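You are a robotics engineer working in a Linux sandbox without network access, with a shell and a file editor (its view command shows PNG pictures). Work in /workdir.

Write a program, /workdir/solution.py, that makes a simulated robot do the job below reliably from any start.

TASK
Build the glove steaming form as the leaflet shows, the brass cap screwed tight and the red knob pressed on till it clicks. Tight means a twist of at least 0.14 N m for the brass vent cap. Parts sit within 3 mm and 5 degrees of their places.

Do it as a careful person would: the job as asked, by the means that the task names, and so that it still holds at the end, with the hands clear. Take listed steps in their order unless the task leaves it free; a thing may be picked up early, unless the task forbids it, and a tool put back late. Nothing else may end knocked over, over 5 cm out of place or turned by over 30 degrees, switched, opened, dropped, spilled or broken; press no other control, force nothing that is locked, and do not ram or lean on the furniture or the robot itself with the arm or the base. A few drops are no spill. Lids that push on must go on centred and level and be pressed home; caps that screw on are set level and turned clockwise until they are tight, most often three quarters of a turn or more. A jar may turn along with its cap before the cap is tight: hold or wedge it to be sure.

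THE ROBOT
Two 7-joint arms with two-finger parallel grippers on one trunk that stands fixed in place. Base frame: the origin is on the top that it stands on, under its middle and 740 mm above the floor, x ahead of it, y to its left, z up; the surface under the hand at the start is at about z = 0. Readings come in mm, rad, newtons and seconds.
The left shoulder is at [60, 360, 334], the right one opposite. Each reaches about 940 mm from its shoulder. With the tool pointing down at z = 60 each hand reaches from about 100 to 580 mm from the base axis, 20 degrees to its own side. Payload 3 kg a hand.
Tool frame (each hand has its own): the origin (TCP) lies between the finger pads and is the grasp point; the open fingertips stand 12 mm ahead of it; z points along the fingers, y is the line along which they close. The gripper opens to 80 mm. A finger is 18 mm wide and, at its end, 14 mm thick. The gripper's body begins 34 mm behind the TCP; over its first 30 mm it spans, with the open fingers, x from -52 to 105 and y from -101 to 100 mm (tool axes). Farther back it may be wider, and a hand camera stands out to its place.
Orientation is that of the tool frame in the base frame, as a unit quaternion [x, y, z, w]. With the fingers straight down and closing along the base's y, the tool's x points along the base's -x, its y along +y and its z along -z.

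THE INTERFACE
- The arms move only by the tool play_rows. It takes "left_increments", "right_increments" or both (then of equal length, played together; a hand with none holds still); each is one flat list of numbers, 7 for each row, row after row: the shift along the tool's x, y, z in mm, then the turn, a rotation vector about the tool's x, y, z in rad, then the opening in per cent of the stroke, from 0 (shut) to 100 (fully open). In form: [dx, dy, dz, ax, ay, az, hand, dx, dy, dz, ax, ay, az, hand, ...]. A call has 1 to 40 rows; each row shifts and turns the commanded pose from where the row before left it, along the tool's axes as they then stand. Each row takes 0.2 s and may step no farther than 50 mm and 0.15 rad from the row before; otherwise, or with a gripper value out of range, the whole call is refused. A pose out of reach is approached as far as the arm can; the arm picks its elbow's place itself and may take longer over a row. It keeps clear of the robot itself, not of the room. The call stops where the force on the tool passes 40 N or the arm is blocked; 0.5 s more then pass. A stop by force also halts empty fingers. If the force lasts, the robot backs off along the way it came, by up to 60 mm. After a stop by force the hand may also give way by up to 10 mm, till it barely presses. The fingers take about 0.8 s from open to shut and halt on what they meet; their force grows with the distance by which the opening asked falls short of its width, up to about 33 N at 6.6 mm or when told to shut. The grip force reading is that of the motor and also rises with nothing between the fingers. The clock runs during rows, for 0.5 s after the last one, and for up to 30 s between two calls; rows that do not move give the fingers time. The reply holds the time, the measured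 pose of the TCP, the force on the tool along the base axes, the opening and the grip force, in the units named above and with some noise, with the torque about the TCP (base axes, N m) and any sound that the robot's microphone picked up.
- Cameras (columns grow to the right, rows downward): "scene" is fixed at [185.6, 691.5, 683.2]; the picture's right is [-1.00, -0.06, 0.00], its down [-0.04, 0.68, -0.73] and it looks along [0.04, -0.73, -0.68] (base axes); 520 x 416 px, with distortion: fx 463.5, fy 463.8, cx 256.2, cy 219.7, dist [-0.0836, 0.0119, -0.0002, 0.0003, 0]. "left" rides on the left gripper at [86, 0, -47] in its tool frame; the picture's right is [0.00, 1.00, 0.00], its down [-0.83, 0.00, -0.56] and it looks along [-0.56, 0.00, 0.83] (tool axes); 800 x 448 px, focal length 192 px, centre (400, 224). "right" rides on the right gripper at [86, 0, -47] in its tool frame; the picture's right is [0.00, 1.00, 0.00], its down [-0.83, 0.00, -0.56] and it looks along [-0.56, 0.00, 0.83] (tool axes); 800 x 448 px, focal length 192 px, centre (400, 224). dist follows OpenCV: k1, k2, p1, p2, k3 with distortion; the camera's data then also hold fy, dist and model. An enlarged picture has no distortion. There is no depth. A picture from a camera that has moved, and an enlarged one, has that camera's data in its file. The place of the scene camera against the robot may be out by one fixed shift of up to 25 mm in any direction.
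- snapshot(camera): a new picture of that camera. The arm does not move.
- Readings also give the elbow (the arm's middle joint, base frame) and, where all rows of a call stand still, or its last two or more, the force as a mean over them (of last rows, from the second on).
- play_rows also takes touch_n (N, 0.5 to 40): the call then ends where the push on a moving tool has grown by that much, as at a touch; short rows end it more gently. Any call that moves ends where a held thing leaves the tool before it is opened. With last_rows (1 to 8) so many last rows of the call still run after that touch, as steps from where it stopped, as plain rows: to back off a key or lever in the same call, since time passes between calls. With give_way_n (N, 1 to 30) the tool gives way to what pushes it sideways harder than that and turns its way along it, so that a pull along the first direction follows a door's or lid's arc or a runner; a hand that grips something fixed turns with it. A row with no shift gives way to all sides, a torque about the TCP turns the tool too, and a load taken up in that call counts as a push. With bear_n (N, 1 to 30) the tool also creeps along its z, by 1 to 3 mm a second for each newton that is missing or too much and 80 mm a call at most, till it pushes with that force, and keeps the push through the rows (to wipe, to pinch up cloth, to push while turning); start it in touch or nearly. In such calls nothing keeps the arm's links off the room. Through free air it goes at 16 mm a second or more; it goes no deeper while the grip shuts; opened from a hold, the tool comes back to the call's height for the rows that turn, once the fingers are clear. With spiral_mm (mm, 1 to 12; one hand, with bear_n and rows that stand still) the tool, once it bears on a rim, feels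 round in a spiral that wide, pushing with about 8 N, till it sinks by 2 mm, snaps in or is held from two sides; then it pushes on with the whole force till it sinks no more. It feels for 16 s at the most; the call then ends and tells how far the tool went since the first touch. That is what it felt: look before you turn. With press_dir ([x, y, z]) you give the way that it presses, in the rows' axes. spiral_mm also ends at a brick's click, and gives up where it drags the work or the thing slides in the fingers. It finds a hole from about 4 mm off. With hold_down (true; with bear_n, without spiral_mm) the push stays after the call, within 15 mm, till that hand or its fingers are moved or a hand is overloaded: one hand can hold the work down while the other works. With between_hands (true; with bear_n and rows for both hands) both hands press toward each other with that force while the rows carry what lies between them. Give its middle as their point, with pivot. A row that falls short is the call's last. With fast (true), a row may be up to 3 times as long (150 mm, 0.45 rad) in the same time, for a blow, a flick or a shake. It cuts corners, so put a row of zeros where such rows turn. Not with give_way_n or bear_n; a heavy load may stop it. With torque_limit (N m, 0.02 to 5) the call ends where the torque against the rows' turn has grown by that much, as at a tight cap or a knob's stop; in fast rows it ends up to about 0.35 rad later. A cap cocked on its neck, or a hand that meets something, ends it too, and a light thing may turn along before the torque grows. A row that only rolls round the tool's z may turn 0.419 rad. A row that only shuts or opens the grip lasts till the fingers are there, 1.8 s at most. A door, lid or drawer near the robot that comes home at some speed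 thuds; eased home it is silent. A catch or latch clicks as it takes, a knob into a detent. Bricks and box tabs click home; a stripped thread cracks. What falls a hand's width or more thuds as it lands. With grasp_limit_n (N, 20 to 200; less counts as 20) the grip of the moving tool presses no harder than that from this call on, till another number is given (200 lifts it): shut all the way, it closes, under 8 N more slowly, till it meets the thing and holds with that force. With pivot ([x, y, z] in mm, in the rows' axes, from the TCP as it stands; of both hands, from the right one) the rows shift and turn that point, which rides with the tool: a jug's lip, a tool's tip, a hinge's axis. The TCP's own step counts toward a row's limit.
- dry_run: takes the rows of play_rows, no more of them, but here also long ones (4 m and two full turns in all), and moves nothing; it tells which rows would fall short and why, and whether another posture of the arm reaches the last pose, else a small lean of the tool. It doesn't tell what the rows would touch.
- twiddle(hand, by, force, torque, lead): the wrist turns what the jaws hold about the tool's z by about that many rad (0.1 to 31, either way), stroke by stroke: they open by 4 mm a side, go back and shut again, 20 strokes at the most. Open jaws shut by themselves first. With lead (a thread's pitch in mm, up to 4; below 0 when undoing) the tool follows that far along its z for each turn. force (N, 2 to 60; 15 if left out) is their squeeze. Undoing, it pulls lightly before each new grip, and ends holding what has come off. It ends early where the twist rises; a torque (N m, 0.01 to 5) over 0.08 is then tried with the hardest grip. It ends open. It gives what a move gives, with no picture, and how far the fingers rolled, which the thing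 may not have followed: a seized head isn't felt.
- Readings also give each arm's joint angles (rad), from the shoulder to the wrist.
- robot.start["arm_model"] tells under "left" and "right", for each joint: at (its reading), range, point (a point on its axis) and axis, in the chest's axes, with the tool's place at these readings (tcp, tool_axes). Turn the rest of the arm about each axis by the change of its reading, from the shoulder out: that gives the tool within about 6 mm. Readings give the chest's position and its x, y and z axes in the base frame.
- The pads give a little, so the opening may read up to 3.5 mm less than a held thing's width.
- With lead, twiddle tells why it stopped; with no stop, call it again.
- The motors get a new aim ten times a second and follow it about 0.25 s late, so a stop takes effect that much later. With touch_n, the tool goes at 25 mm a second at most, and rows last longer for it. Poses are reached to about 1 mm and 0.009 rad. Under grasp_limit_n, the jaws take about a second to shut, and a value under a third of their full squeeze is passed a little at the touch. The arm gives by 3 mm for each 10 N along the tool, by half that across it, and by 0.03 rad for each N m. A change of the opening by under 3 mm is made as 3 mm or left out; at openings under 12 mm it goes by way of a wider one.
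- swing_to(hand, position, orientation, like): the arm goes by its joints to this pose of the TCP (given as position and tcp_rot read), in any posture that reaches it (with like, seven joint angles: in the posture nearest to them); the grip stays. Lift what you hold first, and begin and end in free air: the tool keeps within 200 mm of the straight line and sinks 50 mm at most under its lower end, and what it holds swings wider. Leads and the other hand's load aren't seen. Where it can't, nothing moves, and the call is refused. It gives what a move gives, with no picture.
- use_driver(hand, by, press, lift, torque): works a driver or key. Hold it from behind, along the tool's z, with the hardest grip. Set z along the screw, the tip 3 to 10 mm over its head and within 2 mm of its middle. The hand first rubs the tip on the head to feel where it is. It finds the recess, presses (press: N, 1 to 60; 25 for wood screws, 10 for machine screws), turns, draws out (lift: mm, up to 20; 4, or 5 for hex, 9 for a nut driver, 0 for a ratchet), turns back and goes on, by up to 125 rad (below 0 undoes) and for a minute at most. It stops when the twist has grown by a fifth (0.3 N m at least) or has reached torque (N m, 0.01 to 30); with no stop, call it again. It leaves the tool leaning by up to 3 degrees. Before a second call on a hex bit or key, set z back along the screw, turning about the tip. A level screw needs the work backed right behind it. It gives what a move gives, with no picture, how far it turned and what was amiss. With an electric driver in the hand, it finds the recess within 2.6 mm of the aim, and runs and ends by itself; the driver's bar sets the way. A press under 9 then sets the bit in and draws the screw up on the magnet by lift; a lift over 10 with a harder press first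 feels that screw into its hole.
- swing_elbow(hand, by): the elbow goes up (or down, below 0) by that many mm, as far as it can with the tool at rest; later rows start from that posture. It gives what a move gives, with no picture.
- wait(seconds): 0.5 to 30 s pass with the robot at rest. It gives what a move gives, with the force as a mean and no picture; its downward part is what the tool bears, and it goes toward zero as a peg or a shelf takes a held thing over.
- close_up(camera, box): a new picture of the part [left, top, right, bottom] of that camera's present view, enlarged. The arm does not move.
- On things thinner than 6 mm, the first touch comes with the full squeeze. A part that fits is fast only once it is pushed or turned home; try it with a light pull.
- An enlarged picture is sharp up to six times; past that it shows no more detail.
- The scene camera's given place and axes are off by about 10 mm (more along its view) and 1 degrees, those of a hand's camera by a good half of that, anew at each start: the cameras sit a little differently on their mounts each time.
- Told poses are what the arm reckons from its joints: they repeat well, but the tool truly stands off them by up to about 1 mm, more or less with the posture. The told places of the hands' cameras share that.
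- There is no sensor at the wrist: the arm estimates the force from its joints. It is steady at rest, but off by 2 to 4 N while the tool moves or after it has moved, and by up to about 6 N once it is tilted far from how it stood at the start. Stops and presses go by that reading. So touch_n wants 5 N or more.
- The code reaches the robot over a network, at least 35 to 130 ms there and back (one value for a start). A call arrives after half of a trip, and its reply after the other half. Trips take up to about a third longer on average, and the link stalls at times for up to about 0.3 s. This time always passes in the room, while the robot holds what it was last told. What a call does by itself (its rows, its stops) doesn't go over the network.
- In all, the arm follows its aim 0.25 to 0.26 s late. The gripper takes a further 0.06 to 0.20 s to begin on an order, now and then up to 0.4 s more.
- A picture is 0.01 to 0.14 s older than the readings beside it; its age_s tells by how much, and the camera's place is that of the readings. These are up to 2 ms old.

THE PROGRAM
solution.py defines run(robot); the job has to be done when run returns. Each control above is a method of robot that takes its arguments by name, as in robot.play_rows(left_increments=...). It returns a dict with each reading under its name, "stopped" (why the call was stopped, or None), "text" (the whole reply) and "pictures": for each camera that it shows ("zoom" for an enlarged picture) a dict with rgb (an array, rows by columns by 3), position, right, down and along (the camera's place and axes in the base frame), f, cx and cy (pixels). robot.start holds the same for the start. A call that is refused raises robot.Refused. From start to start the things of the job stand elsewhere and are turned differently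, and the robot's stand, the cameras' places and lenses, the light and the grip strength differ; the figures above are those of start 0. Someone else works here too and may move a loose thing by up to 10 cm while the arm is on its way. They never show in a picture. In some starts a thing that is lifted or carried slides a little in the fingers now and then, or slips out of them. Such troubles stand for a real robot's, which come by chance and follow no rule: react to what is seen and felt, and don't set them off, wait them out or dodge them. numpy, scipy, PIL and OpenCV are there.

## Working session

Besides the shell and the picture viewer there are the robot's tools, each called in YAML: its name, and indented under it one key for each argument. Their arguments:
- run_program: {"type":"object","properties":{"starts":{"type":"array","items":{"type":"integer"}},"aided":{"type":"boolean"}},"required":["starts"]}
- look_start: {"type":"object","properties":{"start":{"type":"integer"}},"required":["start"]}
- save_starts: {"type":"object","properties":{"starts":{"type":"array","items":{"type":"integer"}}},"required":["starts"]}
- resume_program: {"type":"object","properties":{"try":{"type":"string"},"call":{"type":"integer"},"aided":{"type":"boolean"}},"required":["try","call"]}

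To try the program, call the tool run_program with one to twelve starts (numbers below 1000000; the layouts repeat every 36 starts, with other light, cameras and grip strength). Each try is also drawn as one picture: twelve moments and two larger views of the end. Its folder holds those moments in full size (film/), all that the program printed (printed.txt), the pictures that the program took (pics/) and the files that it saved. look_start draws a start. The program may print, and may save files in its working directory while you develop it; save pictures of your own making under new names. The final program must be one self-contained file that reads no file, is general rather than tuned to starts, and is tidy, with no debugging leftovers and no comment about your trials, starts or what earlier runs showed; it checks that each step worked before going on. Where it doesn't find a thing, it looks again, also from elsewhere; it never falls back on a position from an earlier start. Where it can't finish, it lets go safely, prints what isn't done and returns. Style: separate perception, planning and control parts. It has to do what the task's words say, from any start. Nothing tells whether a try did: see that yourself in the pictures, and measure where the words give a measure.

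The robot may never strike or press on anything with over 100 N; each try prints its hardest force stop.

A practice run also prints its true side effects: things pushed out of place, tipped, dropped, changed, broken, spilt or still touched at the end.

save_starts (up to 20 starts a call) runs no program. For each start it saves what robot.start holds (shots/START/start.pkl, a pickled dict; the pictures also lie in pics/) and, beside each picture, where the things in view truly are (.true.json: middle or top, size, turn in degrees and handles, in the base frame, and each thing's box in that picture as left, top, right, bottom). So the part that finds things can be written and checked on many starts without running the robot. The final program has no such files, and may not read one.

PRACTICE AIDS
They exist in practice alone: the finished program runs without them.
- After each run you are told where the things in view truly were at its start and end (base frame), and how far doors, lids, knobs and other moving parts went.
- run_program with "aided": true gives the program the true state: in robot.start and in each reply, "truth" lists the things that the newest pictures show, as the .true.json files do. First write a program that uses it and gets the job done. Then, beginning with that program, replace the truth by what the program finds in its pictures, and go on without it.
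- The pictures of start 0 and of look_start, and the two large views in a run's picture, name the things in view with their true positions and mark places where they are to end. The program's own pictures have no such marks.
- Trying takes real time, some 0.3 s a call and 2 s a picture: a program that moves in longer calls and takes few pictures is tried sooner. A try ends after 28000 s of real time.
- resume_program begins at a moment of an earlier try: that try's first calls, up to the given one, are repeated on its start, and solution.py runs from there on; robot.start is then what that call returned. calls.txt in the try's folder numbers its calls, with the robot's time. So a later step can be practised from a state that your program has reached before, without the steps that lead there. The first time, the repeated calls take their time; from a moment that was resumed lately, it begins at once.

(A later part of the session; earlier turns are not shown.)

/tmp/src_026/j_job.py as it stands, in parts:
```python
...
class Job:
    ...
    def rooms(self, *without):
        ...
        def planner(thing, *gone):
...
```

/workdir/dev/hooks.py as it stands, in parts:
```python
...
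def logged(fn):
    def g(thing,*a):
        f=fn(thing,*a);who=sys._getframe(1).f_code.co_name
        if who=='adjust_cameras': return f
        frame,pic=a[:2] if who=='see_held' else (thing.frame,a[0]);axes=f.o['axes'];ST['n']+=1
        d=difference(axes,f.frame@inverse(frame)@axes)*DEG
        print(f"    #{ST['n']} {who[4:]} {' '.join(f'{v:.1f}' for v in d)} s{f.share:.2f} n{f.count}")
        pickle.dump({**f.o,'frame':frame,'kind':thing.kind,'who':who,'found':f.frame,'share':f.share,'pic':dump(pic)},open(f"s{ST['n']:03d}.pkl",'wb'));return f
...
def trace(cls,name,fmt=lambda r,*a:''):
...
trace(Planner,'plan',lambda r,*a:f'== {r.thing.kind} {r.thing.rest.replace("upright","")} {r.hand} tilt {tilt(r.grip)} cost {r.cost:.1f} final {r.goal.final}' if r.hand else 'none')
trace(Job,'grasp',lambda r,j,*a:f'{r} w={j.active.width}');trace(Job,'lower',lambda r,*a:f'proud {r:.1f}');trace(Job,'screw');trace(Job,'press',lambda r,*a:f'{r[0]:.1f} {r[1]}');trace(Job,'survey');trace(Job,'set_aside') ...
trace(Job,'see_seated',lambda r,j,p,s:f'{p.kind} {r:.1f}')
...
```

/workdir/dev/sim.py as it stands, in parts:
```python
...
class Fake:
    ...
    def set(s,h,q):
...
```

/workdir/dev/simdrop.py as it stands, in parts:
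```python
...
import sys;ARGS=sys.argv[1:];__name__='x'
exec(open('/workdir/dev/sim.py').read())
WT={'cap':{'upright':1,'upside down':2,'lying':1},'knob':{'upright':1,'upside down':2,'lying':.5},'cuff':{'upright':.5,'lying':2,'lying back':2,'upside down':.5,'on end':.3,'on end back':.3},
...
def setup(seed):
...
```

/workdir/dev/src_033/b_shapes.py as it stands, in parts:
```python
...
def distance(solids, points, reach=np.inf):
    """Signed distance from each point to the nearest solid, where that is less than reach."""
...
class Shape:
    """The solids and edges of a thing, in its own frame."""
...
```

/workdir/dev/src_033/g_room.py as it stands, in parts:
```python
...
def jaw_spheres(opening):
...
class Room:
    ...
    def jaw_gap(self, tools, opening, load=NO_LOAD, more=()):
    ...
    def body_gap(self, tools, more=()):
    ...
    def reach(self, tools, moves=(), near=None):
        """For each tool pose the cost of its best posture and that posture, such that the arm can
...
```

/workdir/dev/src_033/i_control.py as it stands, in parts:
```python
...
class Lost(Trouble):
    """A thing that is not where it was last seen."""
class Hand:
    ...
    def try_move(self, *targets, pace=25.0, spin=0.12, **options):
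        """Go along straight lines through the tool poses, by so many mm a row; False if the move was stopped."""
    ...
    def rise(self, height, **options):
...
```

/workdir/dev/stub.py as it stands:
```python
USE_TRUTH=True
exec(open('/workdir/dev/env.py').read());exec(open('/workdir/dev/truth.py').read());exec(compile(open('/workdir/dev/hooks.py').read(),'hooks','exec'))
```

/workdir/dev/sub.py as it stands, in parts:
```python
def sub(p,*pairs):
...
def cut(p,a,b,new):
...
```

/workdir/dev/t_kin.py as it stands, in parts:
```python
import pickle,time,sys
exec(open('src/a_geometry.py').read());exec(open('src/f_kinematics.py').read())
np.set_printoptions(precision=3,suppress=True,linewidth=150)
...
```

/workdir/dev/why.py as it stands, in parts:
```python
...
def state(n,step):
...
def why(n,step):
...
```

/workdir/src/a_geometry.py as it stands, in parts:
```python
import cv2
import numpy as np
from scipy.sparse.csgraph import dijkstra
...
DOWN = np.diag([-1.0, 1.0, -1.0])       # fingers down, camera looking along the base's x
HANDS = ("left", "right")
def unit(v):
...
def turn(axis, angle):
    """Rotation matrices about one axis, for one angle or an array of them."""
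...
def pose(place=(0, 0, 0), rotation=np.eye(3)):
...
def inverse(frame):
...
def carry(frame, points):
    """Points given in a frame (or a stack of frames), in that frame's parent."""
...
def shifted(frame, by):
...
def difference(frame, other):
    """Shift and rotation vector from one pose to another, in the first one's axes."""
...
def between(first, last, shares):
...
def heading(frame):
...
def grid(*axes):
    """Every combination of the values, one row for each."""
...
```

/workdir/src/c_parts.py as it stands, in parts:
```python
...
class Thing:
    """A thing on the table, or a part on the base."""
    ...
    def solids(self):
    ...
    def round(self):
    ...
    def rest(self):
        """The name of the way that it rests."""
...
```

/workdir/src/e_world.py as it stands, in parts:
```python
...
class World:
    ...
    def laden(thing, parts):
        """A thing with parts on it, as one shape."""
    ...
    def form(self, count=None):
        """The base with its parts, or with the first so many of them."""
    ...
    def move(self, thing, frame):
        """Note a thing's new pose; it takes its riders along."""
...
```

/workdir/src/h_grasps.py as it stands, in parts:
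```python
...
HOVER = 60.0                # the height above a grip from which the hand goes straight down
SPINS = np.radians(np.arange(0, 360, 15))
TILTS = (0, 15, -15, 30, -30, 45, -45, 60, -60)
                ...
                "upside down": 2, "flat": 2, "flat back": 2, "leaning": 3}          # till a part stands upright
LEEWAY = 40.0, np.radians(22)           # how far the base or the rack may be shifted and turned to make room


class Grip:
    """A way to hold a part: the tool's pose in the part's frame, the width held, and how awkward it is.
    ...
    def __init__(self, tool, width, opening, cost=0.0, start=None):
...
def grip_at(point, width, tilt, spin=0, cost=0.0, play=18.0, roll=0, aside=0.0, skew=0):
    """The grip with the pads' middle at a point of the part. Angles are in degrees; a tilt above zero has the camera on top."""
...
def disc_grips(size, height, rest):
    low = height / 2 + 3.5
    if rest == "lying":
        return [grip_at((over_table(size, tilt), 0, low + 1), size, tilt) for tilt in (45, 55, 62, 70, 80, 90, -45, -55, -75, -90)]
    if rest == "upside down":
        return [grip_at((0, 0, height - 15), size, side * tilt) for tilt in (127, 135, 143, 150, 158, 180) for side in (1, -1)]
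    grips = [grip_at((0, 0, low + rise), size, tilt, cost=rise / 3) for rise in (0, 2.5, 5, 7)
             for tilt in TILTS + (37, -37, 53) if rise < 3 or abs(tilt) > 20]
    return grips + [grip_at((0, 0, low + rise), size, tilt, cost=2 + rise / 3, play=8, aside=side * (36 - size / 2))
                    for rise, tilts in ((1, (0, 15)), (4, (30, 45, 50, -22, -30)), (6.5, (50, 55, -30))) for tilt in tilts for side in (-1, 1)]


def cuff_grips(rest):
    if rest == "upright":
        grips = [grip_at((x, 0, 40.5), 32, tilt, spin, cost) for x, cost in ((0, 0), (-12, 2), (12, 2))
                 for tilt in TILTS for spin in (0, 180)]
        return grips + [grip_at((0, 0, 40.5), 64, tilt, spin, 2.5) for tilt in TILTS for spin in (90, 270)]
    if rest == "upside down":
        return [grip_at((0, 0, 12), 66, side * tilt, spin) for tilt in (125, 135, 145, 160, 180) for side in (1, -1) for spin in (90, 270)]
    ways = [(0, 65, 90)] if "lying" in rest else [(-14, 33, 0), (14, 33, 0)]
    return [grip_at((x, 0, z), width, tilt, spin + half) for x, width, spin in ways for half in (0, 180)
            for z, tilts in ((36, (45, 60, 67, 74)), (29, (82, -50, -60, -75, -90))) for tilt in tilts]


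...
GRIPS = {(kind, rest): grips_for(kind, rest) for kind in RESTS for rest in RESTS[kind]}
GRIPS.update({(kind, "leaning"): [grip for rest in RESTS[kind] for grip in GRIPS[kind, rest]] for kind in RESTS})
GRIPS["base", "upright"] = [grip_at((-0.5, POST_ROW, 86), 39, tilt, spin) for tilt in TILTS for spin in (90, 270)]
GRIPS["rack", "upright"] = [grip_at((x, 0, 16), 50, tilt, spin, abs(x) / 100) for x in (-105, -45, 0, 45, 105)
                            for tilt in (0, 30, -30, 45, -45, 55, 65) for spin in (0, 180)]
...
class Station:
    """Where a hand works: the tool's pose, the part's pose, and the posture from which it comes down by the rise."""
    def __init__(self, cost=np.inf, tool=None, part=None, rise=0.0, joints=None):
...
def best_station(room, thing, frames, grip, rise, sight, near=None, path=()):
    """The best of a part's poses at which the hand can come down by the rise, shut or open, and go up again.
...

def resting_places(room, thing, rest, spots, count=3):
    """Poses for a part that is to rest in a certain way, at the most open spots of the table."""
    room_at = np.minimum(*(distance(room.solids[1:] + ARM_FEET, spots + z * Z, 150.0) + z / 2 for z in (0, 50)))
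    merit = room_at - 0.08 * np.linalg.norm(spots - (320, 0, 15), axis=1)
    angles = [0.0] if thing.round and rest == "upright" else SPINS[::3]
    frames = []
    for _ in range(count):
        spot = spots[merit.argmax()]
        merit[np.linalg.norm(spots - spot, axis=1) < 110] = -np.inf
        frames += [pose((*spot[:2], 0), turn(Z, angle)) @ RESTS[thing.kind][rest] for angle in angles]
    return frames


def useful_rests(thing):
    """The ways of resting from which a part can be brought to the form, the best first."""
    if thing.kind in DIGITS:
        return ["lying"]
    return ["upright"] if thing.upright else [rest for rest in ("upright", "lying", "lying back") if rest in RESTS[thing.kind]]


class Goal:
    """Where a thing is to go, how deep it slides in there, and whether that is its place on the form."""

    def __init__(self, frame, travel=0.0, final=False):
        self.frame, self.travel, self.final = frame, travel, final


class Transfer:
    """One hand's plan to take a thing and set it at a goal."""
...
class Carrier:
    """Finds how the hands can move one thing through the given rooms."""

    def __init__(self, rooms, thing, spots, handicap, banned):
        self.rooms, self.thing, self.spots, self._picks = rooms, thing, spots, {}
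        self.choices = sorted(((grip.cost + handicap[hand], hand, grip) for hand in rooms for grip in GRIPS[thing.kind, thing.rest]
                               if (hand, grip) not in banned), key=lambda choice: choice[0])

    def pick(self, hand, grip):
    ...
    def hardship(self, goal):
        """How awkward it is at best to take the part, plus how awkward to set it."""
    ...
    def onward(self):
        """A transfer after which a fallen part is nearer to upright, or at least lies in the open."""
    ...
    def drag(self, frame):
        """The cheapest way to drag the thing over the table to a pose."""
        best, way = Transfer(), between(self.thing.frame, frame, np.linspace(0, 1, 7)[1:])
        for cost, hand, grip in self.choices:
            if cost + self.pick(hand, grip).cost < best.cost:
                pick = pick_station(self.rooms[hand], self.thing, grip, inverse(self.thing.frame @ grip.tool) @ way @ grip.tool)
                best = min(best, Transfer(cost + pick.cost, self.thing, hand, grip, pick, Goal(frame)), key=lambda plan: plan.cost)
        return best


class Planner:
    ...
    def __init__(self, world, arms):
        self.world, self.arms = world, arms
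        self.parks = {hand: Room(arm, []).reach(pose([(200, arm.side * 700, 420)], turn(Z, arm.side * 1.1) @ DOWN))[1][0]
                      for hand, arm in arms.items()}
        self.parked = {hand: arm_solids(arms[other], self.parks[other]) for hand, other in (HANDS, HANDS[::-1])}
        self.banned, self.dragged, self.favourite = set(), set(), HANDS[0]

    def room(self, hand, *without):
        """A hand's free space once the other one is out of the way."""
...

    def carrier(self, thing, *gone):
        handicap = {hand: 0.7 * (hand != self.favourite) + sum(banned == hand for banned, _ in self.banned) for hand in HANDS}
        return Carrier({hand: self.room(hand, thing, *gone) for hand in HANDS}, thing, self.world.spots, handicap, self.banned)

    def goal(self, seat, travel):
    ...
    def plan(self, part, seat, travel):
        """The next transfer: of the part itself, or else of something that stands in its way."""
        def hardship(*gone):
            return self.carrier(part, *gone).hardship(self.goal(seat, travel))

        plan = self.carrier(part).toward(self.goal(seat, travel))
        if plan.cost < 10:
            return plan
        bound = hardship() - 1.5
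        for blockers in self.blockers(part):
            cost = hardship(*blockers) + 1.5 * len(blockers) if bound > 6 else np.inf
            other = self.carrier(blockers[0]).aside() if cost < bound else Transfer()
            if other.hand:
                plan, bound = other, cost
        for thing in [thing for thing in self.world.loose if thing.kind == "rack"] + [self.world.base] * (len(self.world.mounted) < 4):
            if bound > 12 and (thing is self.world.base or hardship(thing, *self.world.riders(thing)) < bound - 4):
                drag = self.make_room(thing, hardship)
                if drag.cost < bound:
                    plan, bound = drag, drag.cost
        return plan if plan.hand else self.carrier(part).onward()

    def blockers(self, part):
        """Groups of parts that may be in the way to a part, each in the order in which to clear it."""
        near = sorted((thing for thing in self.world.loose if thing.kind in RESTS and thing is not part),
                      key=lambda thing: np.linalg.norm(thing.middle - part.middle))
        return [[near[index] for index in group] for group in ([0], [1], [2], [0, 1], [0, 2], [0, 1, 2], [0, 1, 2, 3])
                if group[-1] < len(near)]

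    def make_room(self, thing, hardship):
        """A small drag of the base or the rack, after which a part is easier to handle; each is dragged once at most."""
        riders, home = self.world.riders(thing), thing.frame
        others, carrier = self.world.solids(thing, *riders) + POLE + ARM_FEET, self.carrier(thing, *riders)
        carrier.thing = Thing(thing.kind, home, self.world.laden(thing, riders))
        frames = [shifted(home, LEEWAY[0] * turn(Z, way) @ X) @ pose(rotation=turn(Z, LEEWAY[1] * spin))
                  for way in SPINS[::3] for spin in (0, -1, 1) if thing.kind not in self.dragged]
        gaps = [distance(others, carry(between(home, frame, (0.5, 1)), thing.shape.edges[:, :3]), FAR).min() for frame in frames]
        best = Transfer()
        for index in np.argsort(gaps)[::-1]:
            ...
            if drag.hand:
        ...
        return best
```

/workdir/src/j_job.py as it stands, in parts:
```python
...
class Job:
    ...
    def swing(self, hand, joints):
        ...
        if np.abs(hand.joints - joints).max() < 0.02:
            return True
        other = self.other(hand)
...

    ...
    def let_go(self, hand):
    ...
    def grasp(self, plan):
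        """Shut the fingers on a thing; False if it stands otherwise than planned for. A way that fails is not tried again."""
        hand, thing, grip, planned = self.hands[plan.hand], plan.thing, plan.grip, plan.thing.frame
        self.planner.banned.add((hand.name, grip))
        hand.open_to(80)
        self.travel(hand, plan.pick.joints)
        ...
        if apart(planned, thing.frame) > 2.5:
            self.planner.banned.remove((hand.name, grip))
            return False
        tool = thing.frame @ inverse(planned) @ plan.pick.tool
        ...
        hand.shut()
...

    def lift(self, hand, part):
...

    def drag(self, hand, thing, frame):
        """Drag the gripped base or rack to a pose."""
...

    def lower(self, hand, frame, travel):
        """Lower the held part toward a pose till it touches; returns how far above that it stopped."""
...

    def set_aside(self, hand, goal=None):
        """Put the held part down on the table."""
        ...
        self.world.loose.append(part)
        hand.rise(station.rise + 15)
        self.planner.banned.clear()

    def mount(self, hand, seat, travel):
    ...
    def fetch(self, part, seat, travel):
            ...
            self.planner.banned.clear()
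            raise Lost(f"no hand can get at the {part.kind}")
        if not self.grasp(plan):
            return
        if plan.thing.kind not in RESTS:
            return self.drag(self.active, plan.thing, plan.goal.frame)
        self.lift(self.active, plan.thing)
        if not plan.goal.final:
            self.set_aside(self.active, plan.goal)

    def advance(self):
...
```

```bash
cd /workdir; cat dev/sub.py; cp -r src dev/src_041; cat > /tmp/e.py <<'E'
import sys;sys.path.insert(0,'/workdir/dev')
from sub import *
H='src/h_grasps.py'
sub('src/a_geometry.py','import cv2\n','from functools import partial\n\nimport cv2\n')
sub(H,'''LEEWAY = 40.0, np.radians(22)           # how far the base or the rack may be shifted and turned to make room
''','''LEEWAY = 40.0, np.radians(22)           # how far the base or the rack may be shifted and turned to make room
STANDOFF = 4.0              # how far behind a thing the fingertips come down to shove it
''',
'''GRIPS["base", "upright"] = [grip_at((-0.5, POST_ROW, 86), 39, tilt, spin) for tilt in TILTS for spin in (90, 270)]
''','',
'''def resting_places(room''','''def shoves(thing):
    """Pushes that slide a thing: the point pushed at, the push, and the pose in which that should leave it."""
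    large = thing.kind not in RESTS
    middle = np.r_[thing.middle[:2], max(0.0, thing.gap([])) + 8]
    for way, aside, length in grid(SPINS[::6 if large else 2], (0, -55, 55, -80, 80) if large else [0], [LEEWAY[0]] if large else (45, 90)):
        axes = pose(middle, turn(Z, heading(thing.frame) * large + way))
        path = carry(axes, grid(np.arange(-130, 1), [aside], [0]))
        touch = path[np.argmax(distance(thing.solids, path) < 4)]
        angle = -aside * length / (2 * np.sum((touch - middle) ** 2) + 1)
        if distance(thing.solids, touch[None])[0] < 4 or not aside:
            yield touch, length * axes[:3, 0], pose(touch + length * axes[:3, 0], turn(Z, angle)) @ pose(-touch) @ thing.frame


def shove_station(room, thing, touch, push):
    """From where the shut fingertips can push a thing at a point."""
    jaws, shares = jaw_spheres(0), np.linspace(0, 1, 7)[1:]
    tools = np.array([pose(touch, turn(Z, spin) @ turn(Y, tilt) @ DOWN) @ pose(-8 * Z)
                      for tilt in np.radians((0, 30, -30, 45, -45, 60)) for spin in SPINS[::2]])
    tools = shifted(tools, np.outer(touch[2] - 4 - (carry(tools, jaws[:, :3])[..., 2] - jaws[:, 3]).min(1), Z))
    for _ in range(60):
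        close = gap(thing.solids, carry(tools, jaws[:, :3]), jaws[:, 3]) < STANDOFF
        tools[close] = shifted(tools[close], -unit(push))
    tools = tools[room.body_gap(tools, thing.solids) > np.minimum(room.body_gap(tools), 2 * STANDOFF) - 1e-6]
    path = [inverse(tools) @ shifted(tools, share * (push + STANDOFF * unit(push))) for share in shares]
    fingers = Thing(thing.kind, thing.frame, Shape([], [thing.shape.edges]))
    return best_station(room, fingers, tools, Grip(pose(), 0, 0), HOVER, (HOVER, touch), path=path) if len(tools) else Station()


def resting_places(room''',
'''    if thing.kind in DIGITS:
        return ["lying"]
''','''    if thing.kind in DIGITS:
        return ["lying", "upright"]
''',
'''    def __init__(self, frame, travel=0.0, final=False):
        self.frame, self.travel, self.final = frame, travel, final
''','''    def __init__(self, frame, travel=0.0, final=False, sliding=False):
        self.frame, self.travel, self.final, self.sliding = frame, travel, final, sliding
''',
'''    """Where a thing is to go, how deep it slides in there, and whether that is its place on the form."""''',
'''    """Where a thing is to go, how deep it sinks in there, whether that is on the form, and whether it slides there."""''',
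'''    def __init__(self, rooms, thing, spots, handicap, banned):''','''    def __init__(self, rooms, thing, spots, handicap):''',
'''        self.choices = sorted(((grip.cost + handicap[hand], hand, grip) for hand in rooms for grip in GRIPS[thing.kind, thing.rest]
                               if (hand, grip) not in banned), key=lambda choice: choice[0])
''','''        self.choices = sorted(((grip.cost + handicap(hand, grip), hand, grip) for hand in rooms
                               for grip in GRIPS.get((thing.kind, thing.rest), ())), key=lambda choice: choice[0])
''',
'''                best = min(best, Transfer(cost + pick.cost, self.thing, hand, grip, pick, Goal(frame)), key=lambda plan: plan.cost)
        return best
''','''                best = min(best, Transfer(cost + pick.cost, self.thing, hand, grip, pick, goal), key=lambda plan: plan.cost)
        return best

    def shove(self, touch, push):
        """The cheapest way to push the thing at a point."""
        stations = {hand: shove_station(room, self.thing, touch, push) for hand, room in self.rooms.items()}
        hand, station = min(stations.items(), key=lambda pair: pair[1].cost)
        if station.cost == np.inf:
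            return Transfer()
        goal = Goal(shifted(self.thing.frame, push + STANDOFF * unit(push)), sliding=True)
        return Transfer(station.cost, self.thing, hand, Grip(inverse(self.thing.frame) @ station.tool, 0, 0), station, goal)

    def slides(self):
        """Each pose to which the thing might slide, with the call that plans that: the rack is dragged, all else shoved."""
        if self.thing.kind != "rack":
            return [(frame, partial(self.shove, touch, push)) for touch, push, frame in shoves(self.thing)]
        frames = [shifted(self.thing.frame, LEEWAY[0] * turn(Z, way) @ X) @ pose(rotation=turn(Z, LEEWAY[1] * spin))
                  for way in SPINS[::3] for spin in (0, -1, 1)]
        return [(frame, partial(self.drag, frame)) for frame in frames]
''',
'''        best, way = Transfer(), between(self.thing.frame, frame, np.linspace(0, 1, 7)[1:])
''','''        best, goal, way = Transfer(), Goal(frame, sliding=True), between(self.thing.frame, frame, np.linspace(0, 1, 7)[1:])
''',
'''        self.banned, self.dragged, self.favourite = set(), set(), HANDS[0]
''','''        self.favourite, self.homes = HANDS[0], {}
        self.tried = []             # each hand and grip that did not get the present part to its place
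''',
'''    def carrier(self, thing, *gone):
        handicap = {hand: 0.7 * (hand != self.favourite) + sum(banned == hand for banned, _ in self.banned) for hand in HANDS}
        return Carrier({hand: self.room(hand, thing, *gone) for hand in HANDS}, thing, self.world.spots, handicap, self.banned)
''','''    def handicap(self, hand, grip):
        return 0.7 * (hand != self.favourite) + sum(0.5 + 3 * (way is grip) for name, way in self.tried if name == hand)

    def carrier(self, thing, *gone):
        return Carrier({hand: self.room(hand, thing, *gone) for hand in HANDS}, thing, self.world.spots, self.handicap)
''')
cut(H,'''        for thing in [thing for thing in self.world.loose if thing.kind == "rack"] + [self''','''    def blockers(self''','''        racks = [thing for thing in self.world.loose if thing.kind == "rack"]
        for thing in [part] * (not part.upright or part.kind not in DIGITS) + racks + [self.world.base]:
            if bound > 12 and (thing not in racks or hardship(thing, *self.world.riders(thing)) < bound - 4):
                slide = self.make_room(thing, hardship)
                if slide.cost < bound:
                    plan, bound = slide, slide.cost
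        return plan if plan.hand else self.carrier(part).onward()

''')
s=open('/workdir/'+H).read();s=s[:s.index('    def make_room(self')]+'''    def may_go(self, thing, frame):
        """Whether a part would stay well on the table, and the base or the rack near where it first stood."""
        if thing.kind in RESTS:
            before, after = (np.linalg.norm(self.world.spots - carry(each, thing.shape.middle), axis=1).min() for each in (thing.frame, frame))
            return after < max(before, 100)
        step = difference(self.homes.setdefault(thing.kind, thing.frame), frame)
        return np.linalg.norm(step[:3]) < 1.1 * LEEWAY[0] and abs(step[5]) < 1.1 * LEEWAY[1]

    def make_room(self, thing, hardship):
        """A short slide of the part itself, the rack or the base, after which the part is easier to handle."""
        riders, home, edges = self.world.riders(thing), thing.frame, thing.shape.edges
        others, carrier = self.world.solids(thing, *riders) + POLE + ARM_FEET, self.carrier(thing, *riders)
        carrier.thing, best = Thing(thing.kind, home, self.world.laden(thing, riders)), Transfer()

        def clearances(frame):
            points = carry(between(home, frame, np.linspace(0, 1, 7)), edges[:, :3]) + 2 * Z
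            return (distance(others, points, 2 * FAR) - edges[:, 6]).min(1)

        for frame, planning in sorted(carrier.slides(), key=lambda slide: -clearances(slide[0])[-1]):
            gaps = clearances(frame)
            slide = planning() if best.cost > 9 and gaps.min() > min(gaps[0] - 1.5, 6) and self.may_go(thing, frame) else Transfer()
            if slide.hand:
                self.world.move(thing, frame)
                slide.thing, slide.cost = thing, 3 + slide.cost / 2 + hardship()
                self.world.move(thing, home)
                best = min(best, slide, key=lambda plan: plan.cost)
        return best
''';open('/workdir/'+H,'w').write(s)
J='src/j_job.py'
sub(J,'''        """Shut the fingers on a thing; False if it stands otherwise than planned for. A way that fails is not tried again."""''',
'''        """Shut the fingers on or behind a thing; False if it stands otherwise than planned for, or is out of reach."""''',
'''        self.planner.banned.add((hand.name, grip))
''','''        self.planner.tried.append((hand.name, grip))
''',
'''            self.planner.banned.remove((hand.name, grip))
            return False''','''            self.planner.tried.pop()
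            return False''',
'''        self.planner.banned.remove((hand.name, grip))
        return True''','''        return True''',
'''        hand.rise(station.rise + 15)
        self.planner.banned.clear()
''','''        hand.rise(station.rise + 15)
''',
'''            self.planner.banned.clear()
            raise Lost(f"no hand''','''            raise Lost(f"no hand''',
'''        if plan.thing.kind not in RESTS:
            return self.drag(self.active, plan.thing, plan.goal.frame)
        self.lift(self.active, plan.thing)
        if not plan.goal.final:
            self.set_aside(self.active, plan.goal)
''','''        if plan.goal.sliding:
            self.slide(self.active, plan.thing, plan.goal.frame)
        else:
            self.lift(self.active, plan.thing)
            if plan.goal.final:
                return
            self.set_aside(self.active, plan.goal)
        self.planner.tried.pop()
''',
'''            self.planner.banned.clear()
        elif hand and''','''            self.planner.tried.clear()
        elif hand and''')
cut(J,'    def drag(self, hand','    def lower(self','''    def slide(self, hand, thing, frame):
        """Drag or shove a thing toward a pose; the next survey tells where it came to rest."""
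        start, self.lost = hand.tool, True
        self.world.fallen.add(thing.kind)
        free = hand.try_move(frame @ hand.grip.tool, pace=3.0, spin=0.03, touch_n=32 if thing is self.world.base else 15)
        self.world.move(thing, hand.held)
        self.let_go(hand)
        hand.move(shifted(hand.tool, 5 * unit(start[:3, 3] - hand.tool[:3, 3])), pace=3.0)
        hand.rise(HOVER)
        if not free:
            raise Lost(f"the {thing.kind} does not slide")

''')
sub('dev/hooks.py',"trace(Job,'drag')","trace(Job,'slide')","        if who=='adjust_cameras': return f\n","        if who=='<genexpr>': who='see_loose'\n        if who[:4]!='see_': return f\n")
E
python /tmp/e.py; grep -n "banned\|dragged" src/*.py dev/hooks.py dev/sim*.py dev/resume.py; export OMP_NUM_THREADS=1; (python dev/sim.py -v 17 19 15 > /tmp/a.txt 2>&1 &); python dev/simdrop.py -v 18 48 49 29 41 69; cat /tmp/a.txt
```

```text
def sub(p,*pairs):
    p='/workdir/'+p;s=open(p).read()
    for a,b in zip(pairs[::2],pairs[1::2]):
        assert s.count(a)==1,(p,a,s.count(a));s=s.replace(a,b)
    open(p,'w').write(s)
def cut(p,a,b,new):
    p='/workdir/'+p;s=open(p).read();i=s.index(a);j=s.index(b,i) if b else len(s);open(p,'w').write(s[:i]+new+s[j:])
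src/h_grasps.py:362:        """Each pose to which the thing might slide, with the call that plans that: the rack is dragged, all else shoved."""
18 L32 cuff lying back  [260. 294.] ok 42s cuf>r-121:9 cufr67:5 
48 L4 cuff lying back  [254. 315.] ok 26s cuf>l-97:12 cuf>l67:8 cufl15:5 
49 L1 cuff lying back  [189. 383.] STUCK 4s 
29 L33 cap upside down  [ 135. -263.] STUCK 7s 
41 L23 long f lying  [ 404. -146.] ok 40s bas>l30:15 lon>l60*:11 lonr0:2 
69 L1 palm flat back plate [217. 159.] ok 19s pal>r-99:6 pal>r90:3 palr-37:2 
17 FAIL palm: no plan for palm upright [247. 120.  42.] 51s capl0:2 knol0:0 cuf>l45:3 cufl60:5 pal>r0:1 
19 ok 25s capl0:3 knor0:2 cufr30:6 palr0:0 thu>r60:3 thur0:0 shor52:2 medr30:2 medr0:1 lonr0:2 
```

```bash
cd /workdir; export OMP_NUM_THREADS=1; cat > dev/whyshove.py <<'E'
import sys;SEEDS=sys.argv[1:];sys.argv=['x','lib']
exec(open('/workdir/dev/simdrop.py').read());sys.argv=['x'];exec(open('/workdir/dev/why.py').read().split('\n',1)[1])
for seed in SEEDS:
    if ':' in seed: n,k=map(int,seed.split(':'));job,part,_=state(n,k);thing=job.world.base
    else: job,n,k,part,tag=setup(int(seed));thing=part
    P=job.planner;w=job.world;riders=w.riders(thing);home=thing.frame;edges=thing.shape.edges;others=w.solids(thing,*riders)+POLE+ARM_FEET
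    c=P.carrier(thing,*riders);c.thing=Thing(thing.kind,home,w.laden(thing,riders));print(seed)
    for touch,push,frame in shoves(c.thing):
        g=(distance(others,carry(between(home,frame,np.linspace(0,1,7)),edges[:,:3])+2*Z,80)-edges[:,6]).min(1)
        if g.min()<min(g[0]-1.5,6): continue
        s=c.shove(touch,push);w.move(thing,frame);h=P.carrier(part).hardship(P.goal(*STEPS[k][1:]));w.move(thing,home)
        print('  ',touch.round(),push[:2].round(),'gap',g[[0,-1]].round(),'may',P.may_go(thing,frame),f'shove {s.cost:.1f} hard {h:.1f}')
E
python dev/whyshove.py 17:3 41 > /tmp/a.txt & python dev/whyshove.py 49 29; wait; cat /tmp/a.txt
```

```text
49
   [156. 383.   8.] [45.  0.] gap [16. 61.] may True shove inf hard inf
   [156. 383.   8.] [90.  0.] gap [16. 41.] may True shove inf hard 9.0
   [155. 364.   8.] [39. 22.] gap [16. 57.] may True shove inf hard inf
   [155. 364.   8.] [78. 45.] gap [16. 59.] may True shove inf hard 6.2
   [173. 356.   8.] [23. 39.] gap [16. 45.] may True shove inf hard inf
   [173. 356.   8.] [45. 78.] gap [16. 62.] may False shove inf hard 6.2
   [189. 356.   8.] [ 0. 45.] gap [16. 27.] may True shove inf hard inf
   [189. 356.   8.] [ 0. 90.] gap [16. 52.] may False shove inf hard 6.8
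   [189. 408.   8.] [ -0. -45.] gap [16. 19.] may True shove inf hard inf
   [174. 409.   8.] [ 23. -39.] gap [16. 35.] may True shove inf hard inf
   [174. 409.   8.] [ 45. -78.] gap [16. 10.] may True shove inf hard inf
   [156. 402.   8.] [ 39. -23.] gap [16. 56.] may True shove inf hard inf
   [156. 402.   8.] [ 78. -45.] gap [16. 46.] may True shove inf hard 8.7
29
   [ 118. -263.    8.] [45.  0.] gap [31. 63.] may True shove inf hard 4.3
   [ 118. -263.    8.] [90.  0.] gap [31. 60.] may True shove inf hard 5.0
   [ 120. -271.    8.] [39. 22.] gap [31. 44.] may True shove inf hard 4.3
   [ 120. -271.    8.] [78. 45.] gap [31. 36.] may True shove inf hard 4.4
   [ 127. -278.    8.] [23. 39.] gap [31. 30.] may True shove inf hard 4.3
   [ 135. -280.    8.] [ 0. 45.] gap [31. 34.] may True shove inf hard 4.2
   [ 135. -280.    8.] [ 0. 90.] gap [31.  8.] may True shove inf hard 4.3
   [ 144. -278.    8.] [-22.  39.] gap [31. 27.] may True shove inf hard 4.4
   [ 144. -278.    8.] [-45.  78.] gap [31. 53.] may False shove inf hard 4.3
   [ 127. -248.    8.] [ 23. -39.] gap [31. 22.] may True shove inf hard inf
   [ 127. -248.    8.] [ 45. -78.] gap [31. 30.] may True shove inf hard 10.6
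   [ 120. -254.    8.] [ 39. -23.] gap [31. 44.] may True shove inf hard 4.3
   [ 120. -254.    8.] [ 78. -45.] gap [31. 66.] may True shove inf hard 4.9
17:3
   [ 219. -215.    8.] [-38.  14.] gap [7. 7.] may True shove inf hard inf
   [ 200. -266.    8.] [-38.  14.] gap [ 7. 14.] may True shove 3.1 hard inf
   [  35. -147.    8.] [ 38. -14.] gap [7. 7.] may True shove inf hard inf
   [  16. -199.    8.] [ 38. -14.] gap [ 7. 10.] may True shove inf hard 4.0
   [ 100. -254.    8.] [14. 38.] gap [ 7. 34.] may True shove inf hard inf
   [ 152. -274.    8.] [14. 38.] gap [ 7. 25.] may True shove inf hard inf
   [  49. -235.    8.] [14. 38.] gap [ 7. 42.] may True shove inf hard inf
   [ 175. -282.    8.] [14. 38.] gap [ 7. 26.] may True shove inf hard inf
   [  25. -227.    8.] [14. 38.] gap [ 7. 39.] may True shove inf hard inf
41
   [ 364. -146.    8.] [45.  0.] gap [6. 7.] may True shove inf hard inf
   [ 364. -146.    8.] [90.  0.] gap [6. 9.] may True shove inf hard 10.7
   [ 361. -121.    8.] [ 39. -23.] gap [ 6. 19.] may True shove inf hard 10.5
   [ 361. -121.    8.] [ 78. -45.] gap [ 6. 53.] may True shove inf hard 6.6
```

```bash
cd /workdir; export OMP_NUM_THREADS=1; python - <<'E'
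import sys;sys.path.insert(0,'/workdir/dev')
from sub import *
sub('src/h_grasps.py',"for tilt in np.radians((0, 30, -30, 45, -45, 60)) for spin in SPINS[::2]])","for tilt in np.radians(TILTS + (37, -37, 52, -52, 68)) for spin in SPINS])")
E
time (python dev/whyshove.py 17:3 41 > /tmp/a.txt & python dev/whyshove.py 49 29 | grep -v "shove inf"; wait; grep -v "shove inf" /tmp/a.txt)
cat > /tmp/w.py <<'E'
import sys;sys.argv=['x','lib']
exec(open('/workdir/dev/simdrop.py').read());sys.argv=['x'];exec(open('/workdir/dev/why.py').read().split('\n',1)[1])
job,part,_=state(17,3);thing=job.world.base;P=job.planner;w=job.world;c=P.carrier(thing,*w.mounted);c.thing=Thing('base',thing.frame,w.form())
def bs(room,th,tools,grip,rise,sight,path):
    j=room.jaw_gap(tools,0);b=room.body_gap(tools);ok=(j>.7)&(b>1.5)
    r=room.reach(tools[ok])[0] if ok.any() else np.array([]);r2=room.reach(shifted(tools[ok],60*Z))[0] if ok.any() else np.array([])
    print('   n',len(tools),'jaw',(j>.7).sum(),'body',(b>1.5).sum(),'bmax %.0f'%b.max(),'reach',np.isfinite(r).sum(),np.isfinite(r2).sum(),end=';');return Station()
best_station=bs
for touch,push,frame in shoves(c.thing):
    if push[0]>0: print(touch.round(),push.round(),end='');c.shove(touch,push);print()
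E
python /tmp/w.py
```

```text
49
   [189. 408.   8.] [ -0. -45.] gap [16. 19.] may True shove 2.8 hard inf
   [174. 409.   8.] [ 23. -39.] gap [16. 35.] may True shove 4.1 hard inf
   [174. 409.   8.] [ 45. -78.] gap [16. 10.] may True shove 4.1 hard inf
29
17:3
   [ 219. -215.    8.] [-38.  14.] gap [7. 7.] may True shove 0.3 hard inf
   [ 200. -266.    8.] [-38.  14.] gap [ 7. 14.] may True shove 0.3 hard inf
   [  16. -199.    8.] [ 38. -14.] gap [ 7. 10.] may True shove 4.9 hard 4.0
41
[  35. -147.    8.] [ 38. -14.   0.]   n 258 jaw 258 body 25 bmax 12 reach 4 10;   n 258 jaw 258 body 25 bmax 12 reach 22 19;
[  16. -199.    8.] [ 38. -14.   0.]   n 272 jaw 272 body 15 bmax 16 reach 2 2;   n 272 jaw 272 body 15 bmax 16 reach 10 3;
[ 54. -96.   8.] [ 38. -14.   0.]   n 268 jaw 231 body 3 bmax 8 reach 2 2;   n 268 jaw 231 body 3 bmax 8 reach 3 3;
[ 100. -254.    8.] [14. 38.  0.]   n 310 jaw 0 body 0 bmax -30 reach 0 0;   n 310 jaw 0 body 0 bmax -30 reach 0 0;
[ 152. -274.    8.] [14. 38.  0.]   n 307 jaw 196 body 0 bmax -8 reach 0 0;   n 307 jaw 196 body 0 bmax -8 reach 0 0;
[  49. -235.    8.] [14. 38.  0.]   n 309 jaw 0 body 0 bmax -13 reach 0 0;   n 309 jaw 0 body 0 bmax -13 reach 0 0;
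[ 175. -282.    8.] [14. 38.  0.]   n 306 jaw 292 body 1 bmax 2 reach 0 1;   n 306 jaw 292 body 1 bmax 2 reach 0 0;
[  25. -227.    8.] [14. 38.  0.]   n 307 jaw 0 body 0 bmax -3 reach 0 0;   n 307 jaw 0 body 0 bmax -3 reach 0 0;
real	1m19.917s
user	1m36.507s
sys	0m0.826s
```

```bash
cd /workdir; export OMP_NUM_THREADS=1; python - <<'E'
import sys;sys.path.insert(0,'/workdir/dev')
from sub import *
sub('src/h_grasps.py',
'''        return [grip_at((0, 0, height - 15), size, side * tilt) for tilt in (127, 135, 143, 150, 158, 180) for side in (1, -1)]
''','''        return [grip_at((0, 0, height - rise), size, side * tilt, cost=cost) for rise, cost in ((15, 0), (18, 2))
                for tilt in (127, 135, 143, 150, 158, 180)[:6 - cost] for side in (1, -1)]
''',
'''    return [grip_at((x, 0, z), width, tilt, spin + half) for x, width, spin in ways for half in (0, 180)
            for z, tilts in ((36, (45, 60, 67, 74)), (29, (82, -50, -60, -75, -90))) for tilt in tilts]
''','''    grips = [grip_at((x, 0, z), width, tilt, spin + half) for x, width, spin in ways for half in (0, 180)
             for z, tilts in ((36, (45, 60, 67, 74)), (29, (82, -50, -60, -75, -90))) for tilt in tilts]
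    return grips + [grip_at((0, 0, 22.5), 45, 90, spin, 4, roll=roll) for spin in range(0, 360, 18) for roll in (90, -90) if "lying" in rest]
''')
E
(python dev/sim.py -v 17 > /tmp/a.txt 2>&1 &); python dev/simdrop.py -v 49 29 18 48; sleep 15; cat /tmp/a.txt
```

```text
49 L1 cuff lying back  [189. 383.] ok 139s cuf>l-60:19 cuf>l90:14 cuf>r67:5 cufr0:2 
29 L33 cap upside down  [ 135. -263.] STUCK 20s 
18 L32 cuff lying back  [260. 294.] ok 14s cuf>r90:9 cufr67:3 
48 L4 cuff lying back  [254. 315.] ok 51s cuf>l90:13 cufr67:6 
17 ok 69s capl0:2 knol0:0 cuf>l45:3 cufl60:5 bas>r45:9 pall-60:9 thur60:5 shol-45:3 medr75:5 medl-52:3 lonr75:5 
```

run_program:
  starts: [53,55,51]

```text
start 53: the program ran to its end; ended at 1162 s after 564 calls; force stops 0; side effects: none; picture: runs/042_start53/film.png
truly, at the start (base frame, mm): glove form base middle [127.0, -181.0, 49.0], turned 160.0 degrees; cuff block middle [142.0, -13.0, 23.0], turned 98.0 degrees; palm plate middle [317.0, 31.0, 41.0], turned 179.0 degrees; medium finger middle [348.0, -340.0, 46.0], turned -85.0 degrees; long finger middle [331.0, -161.0, 53.0], turned -85.0 degrees; medium finger middle [339.0, -250.0, 46.0], turned -85.0 degrees; short finger middle [339.0, -21.0, 31.0], turned 2.0 degrees; thick thumb middle [339.0, -451.0, 11.0], turned 28.0 degrees; valve knob middle [391.0, -87.0, 9.0], turned -37.0 degrees; brass vent cap middle [444.0, -280.0, 8.0], turned -5.0 degrees; banded glove pair middle [582.0, -485.0, 30.0], turned -91.0 degrees; banded glove pair middle [590.0, -329.0, 30.0], turned -86.0 degrees; banded glove pair middle [577.0, -478.0, 10.0], turned -97.0 degrees; banded glove pair middle [591.0, -330.0, 10.0], turned -84.0 degrees; finger rack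 middle [339.0, -250.0, 11.0], turned -85.0 degrees; leaflet middle [545.0, 366.0, 133.0], turned -99.0 degrees
truly, at the end (base frame, mm): glove form base middle [135.0, -182.0, 49.0], turned 162.0 degrees; cuff block middle [118.0, -230.0, 47.0], turned 161.0 degrees; palm plate middle [208.0, 10.0, 41.0], turned 135.0 degrees; medium finger middle [348.0, -340.0, 46.0], turned -85.0 degrees; long finger middle [331.0, -161.0, 53.0], turned -85.0 degrees; medium finger middle [339.0, -250.0, 46.0], turned -85.0 degrees; short finger middle [339.0, -21.0, 31.0], turned 2.0 degrees; thick thumb middle [339.0, -451.0, 11.0], turned 28.0 degrees; valve knob middle [212.0, -166.0, 41.0], turned -55.0 degrees; brass vent cap middle [83.0, -123.0, 38.0], turned -113.0 degrees
the base does not slide. / the base does not slide. / no hand can get at the palm. / no hand can get at the palm. / no hand can get at the palm. / no hand can get at the palm. / no hand can get at the palm. / no hand can get at the palm. / no hand can get at the palm. / no hand can get at the palm. / Stopped: no hand can get at the palm. Not done: palm, thumb, short finger, medium finger, medium finger, long finger.

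start 55: the program ran to its end; ended at 672 s after 445 calls; force stops 1, the hardest at 50 N; side effects: none; picture: runs/042_start55/film.png
truly, at the start (base frame, mm): glove form base middle [255.0, 61.0, 49.0], turned -1.0 degrees; cuff block middle [223.0, 334.0, 23.0], turned 170.0 degrees; palm plate middle [314.0, 214.0, 41.0], turned 39.0 degrees; medium finger middle [383.0, -249.0, 46.0], turned -87.0 degrees; long finger middle [372.0, -70.0, 53.0], turned -87.0 degrees; medium finger middle [377.0, -159.0, 46.0], turned -87.0 degrees; short finger middle [175.0, -141.0, 31.0], turned 89.0 degrees; thick thumb middle [528.0, -66.0, 11.0], turned -148.0 degrees; valve knob middle [472.0, 29.0, 9.0], turned -142.0 degrees; brass vent cap middle [260.0, -261.0, 8.0], turned -165.0 degrees; banded glove pair middle [590.0, -229.0, 30.0], turned -86.0 degrees; banded glove pair middle [591.0, -231.0, 10.0], turned -84.0 degrees; banded glove pair middle [582.0, -386.0, 30.0], turned -91.0 degrees; banded glove pair middle [577.0, -379.0, 10.0], turned -97.0 degrees; leaflet middle [600.0, 433.0, 133.0], turned -94.0 degrees; finger rack middle [377.0, -159.0, 11.0], turned -87.0 degrees
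truly, at the end (base frame, mm): glove form base middle [255.0, 61.0, 49.0], turned -1.0 degrees; cuff block middle [256.0, 111.0, 47.0], turned -1.0 degrees; palm plate middle [243.0, 111.0, 110.0], turned -1.0 degrees; medium finger middle [226.0, 112.0, 175.0], turned 88.0 degrees; long finger middle [246.0, 112.0, 182.0], turned -93.0 degrees; medium finger middle [266.0, 111.0, 175.0], turned 123.0 degrees; short finger middle [285.0, 111.0, 166.0], turned 102.0 degrees; thick thumb middle [202.0, 112.0, 128.0], turned 88.0 degrees; valve knob middle [186.0, 22.0, 41.0], turned -99.0 degrees; brass vent cap middle [322.0, 21.0, 38.0], turned -134.0 degrees
The form is built.

start 51: the program ran to its end; ended at 509 s after 248 calls; force stops 0; side effects: none; picture: runs/042_start51/film.png
truly, at the start (base frame, mm): glove form base middle [261.0, -157.0, 49.0], turned 16.0 degrees; cuff block middle [161.0, 10.0, 23.0], turned -89.0 degrees; palm plate middle [346.0, 110.0, 41.0], turned -99.0 degrees; medium finger middle [338.0, -476.0, 46.0], turned -62.0 degrees; long finger middle [254.0, -317.0, 53.0], turned -62.0 degrees; medium finger middle [296.0, -396.0, 46.0], turned -62.0 degrees; short finger middle [248.0, -615.0, 31.0], turned -39.0 degrees; thick thumb middle [453.0, -262.0, 11.0], turned -87.0 degrees; brass vent cap middle [176.0, -365.0, 8.0], turned 137.0 degrees; finger rack middle [296.0, -396.0, 11.0], turned -62.0 degrees; leaflet middle [577.0, 158.0, 133.0], turned -91.0 degrees; banded glove pair middle [590.0, -529.0, 30.0], turned -86.0 degrees; banded glove pair middle [591.0, -530.0, 10.0], turned -84.0 degrees; banded glove pair middle [582.0, -685.0, 30.0], turned -91.0 degrees; banded glove pair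 middle [577.0, -678.0, 10.0], turned -97.0 degrees
truly, at the end (base frame, mm): glove form base middle [261.0, -157.0, 49.0], turned 16.0 degrees; cuff block middle [161.0, 10.0, 23.0], turned -89.0 degrees; palm plate middle [346.0, 110.0, 41.0], turned -99.0 degrees; medium finger middle [338.0, -476.0, 46.0], turned -62.0 degrees; long finger middle [254.0, -317.0, 53.0], turned -62.0 degrees; medium finger middle [296.0, -396.0, 46.0], turned -62.0 degrees; short finger middle [248.0, -615.0, 31.0], turned -39.0 degrees; thick thumb middle [453.0, -262.0, 11.0], turned -87.0 degrees; valve knob middle [152.0, -582.0, 9.0], turned 28.0 degrees; brass vent cap middle [176.0, -365.0, 8.0], turned 137.0 degrees
no hand can get at the cap. / no hand can get at the cap. / no hand can get at the cap. / no hand can get at the cap. / no hand can get at the cap. / no hand can get at the cap. / no hand can get at the cap. / no hand can get at the cap. / no hand can get at the cap. / no hand can get at the cap. / Stopped: no hand can get at the cap. Not done: cap, knob, cuff, palm, thumb, short finger, medium finger, medium finger, long finger.
```

```bash
cd /workdir; dev/log.sh 042_start53 042_start55 042_start51 | cut -c1-2300
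```

```text
## 042_start53 @25 survey | @25 
  cap  left tilt 0 cost 1.9  | @86 lower proud 4.4 | tw0.00 | #7 seated -0.2 -0.3 4.3 0.3 -0.3 -0.0 s0.82 n37 | @89 see_seated cap 4.3 | tw0.00     t=358 l [  78. -119.   46.] F=[0.7, 3.2, 0.9] w=42.2 heard='' the twist at the wrist rose to the torque asked for | tw0.33 @365 screw | @366 
  knob  left tilt 0 cost 0.5  | t=414 l [ 205. -168.   62.] F=[-2.2, 12.0, 28.4] w=0.0 heard='snap' | @415 press 0.1 True | @415 
  cuff  left tilt 45 cost 3.3 final False | @450 set_aside | @450 
  cuff  left tilt 60 cost 5.3  | #25 form 0.0 0.0 -0.0 0.0 0.0 0.0 s0.00 n0 | @498 
  base  right tilt 45 cost 9.4 final False | Trying again: the base does not slide. | @582 survey | @582 
  base  right tilt 45 cost 9.4 final False | Trying again: the base does not slide. | @691 survey | @691 
  palm  left tilt 0 cost 1.6 final False | @753 set_aside | @753 plan none | Trying again: no hand can get at the palm. | @805 survey | @805 plan none | Trying again: no hand can get at the palm. | @849 survey | @849 plan none | Trying again: no hand can get at the palm. | @897 survey | @897 plan none | Trying again: no hand can get at the palm. | @942 survey | @942 plan none | Trying again: no hand can get at the palm. | @989 survey | @989 plan none | Trying again: no hand can get at the palm. | @1033 survey | @1033 plan none | Trying again: no hand can get at the palm. | @1082 survey | @1082 plan none | Trying again: no hand can get at the palm. | @1126 survey | @1126 plan none | Stopped: no hand can get at the palm. Not done: palm, thumb, short, medium, medium, long.
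## 042_start55 @25 survey | @25 
  cap  left tilt 0 cost 2.9  | @80 lower proud 4.8 | tw0.01 | #7 seated -0.1 0.1 3.9 -0.0 0.2 -0.0 s0.74 n34 | @83 see_seated cap 3.9 | tw-0.01     t=281 l [322.  20.  46.] F=[-0.9, -0.5, -0.8] w=42.6 heard='' the twist at the wrist rose to the torque asked for | tw0.18 @288 screw | @289 
  knob  right tilt 0 cost 1.8  | @328 lower proud 1.2 | t=340 r [186.  22.  63.] F=[-0.5, 2.1, 4.8] w=3.4 heard='snap' stopped in row 3 (right hand): the force on the tool passed its limit at 50 N (the reading | @341 press 0.5 True | @341 
  cuff  right tilt 30 cost 5.7  | @384 lower proud 8.3 | @391 
  palm  right tilt 0 cost 0.4  | @425 
  thumb lying right tilt 60 cost 3.0 final False | @476 set_aside | @476 
  thumb  right tilt 0 cost 0.7  | @515 
  short  right tilt 52 cost 2.2  | #43 held -6.4 0.1 5.0 0.0 -0.1 0.0 s0.67 n24 | @551 
  medium  right tilt 0 cost 1.5  | @591 
  medium  right tilt 30 cost 1.8  | @628 
  long  right tilt 0 cost 1.6  | The form is built.
## 042_start51 @22 survey | @22 plan none | Trying again: no hand can get at the cap. | @67 survey | @67 plan none | Trying again: no hand can get at the cap. | @113 survey | @113 plan none | Trying again: no hand can get at the cap. | @157 survey | @157 plan none | Trying again: no hand can get at the cap. | @204 survey | @204 plan none | Trying again: no hand can get at the cap. | @250 survey | @250 plan none | Trying again: no hand can get at the cap. | @296 survey | @296 plan none | Trying again: no hand can get at the cap. | @341 survey | @341 plan none | Trying again: no hand can get at the cap. | @386 survey | @386 plan none | Trying again: no hand can get at the cap. | @431 survey | @431 plan none | Trying again: no hand can get at the cap. | @477 survey | @477 plan none | Stopped: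 no hand can get at the cap. Not done: cap, knob, cuff, palm, thumb, short, medium, medium, long.
```

```bash
cd /workdir; cat dev/resume.py; awk '$2>535 && $2<566' runs/042_start53/calls.txt; grep -n "base" runs/042_start53/log.txt | head; ls runs/042_start53/film runs/042_start53/*.pkl | grep -v "s0" | head -40
```

```text
exec(open('/workdir/dev/stub.py').read())
def resumed(robot,base,done):
    job=Job(robot);w=job.world;job.done=done
    w.base=Thing('base',pose((*base[:2],0),turn(Z,np.radians(base[2]))))
    w.mounted=[Thing(k,w.base.frame@pose(s)) for k,s,_ in STEPS[:done]]
    for h in job.hands.values(): h.open_to(80)
    job.prepare();return job
def say(h,tag): print(f'[{tag}]',h.tool[:3,3],'F',ST['F'],'w',h.width,h.stopped or '')
def snap(h,name,pts,border=30):
    p=h.look(pts,border);cv2.imwrite(name+'.png',p.rgb[...,::-1]);return p
def truth_of(robot,name):
    for cam in('scene','left','right'):
        for t in robot.snapshot(camera=cam)['truth']:
            if t['name']==name: return {k:t[k] for k in('centre','yaw','tilt')}
def load_world(job,path):
    o=pickle.load(open(path,'rb'));w=job.world
    w.loose=[Thing(k,f) for k,f in o['loose']];w.move(w.base,o['base']);w.clutter,w.spots=FAR_SIDE,o['spots'];job.lost=False
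251 535.2 s swing_to
252 537.0 s swing_to
253 538.9 s swing_to
254 541.0 s swing_to
255 543.4 s swing_to
256 545.6 s swing_to
257 545.7 s close_up
258 545.9 s dry_run
259 547.6 s play_rows
260 548.4 s play_rows
261 551.3 s play_rows
262 552.1 s play_rows
263 553.0 s play_rows
264 553.9 s play_rows
265 554.9 s play_rows
266 556.6 s play_rows
267 557.5 s play_rows
268 558.5 s play_rows
269 559.8 s play_rows
270 562.5 s swing_to
271 564.5 s swing_to
53:t=498..498 cpu 24.0 plan == base  right tilt 45 cost 9.4 final False
56:Trying again: the base does not slide.
60:t=582..582 cpu 24.1 plan == base  right tilt 45 cost 9.4 final False
63:Trying again: the base does not slide.
runs/042_start53/survey1.pkl
runs/042_start53/survey10.pkl
runs/042_start53/survey11.pkl
runs/042_start53/survey2.pkl
runs/042_start53/survey3.pkl
runs/042_start53/survey4.pkl
runs/042_start53/survey5.pkl
runs/042_start53/survey6.pkl
runs/042_start53/survey7.pkl
runs/042_start53/survey8.pkl
runs/042_start53/survey9.pkl
runs/042_start53/world1.pkl
runs/042_start53/world10.pkl
runs/042_start53/world11.pkl
runs/042_start53/world2.pkl
runs/042_start53/world3.pkl
runs/042_start53/world4.pkl
runs/042_start53/world5.pkl
runs/042_start53/world6.pkl
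runs/042_start53/world7.pkl
runs/042_start53/world8.pkl
runs/042_start53/world9.pkl

runs/042_start53/film:
00_0s.png
01_48s.png
02_82s.png
03_111s.png
04_163s.png
05_252s.png
06_358s.png
07_494s.png
08_682s.png
09_837s.png
10_979s.png
11_1162s.png
```

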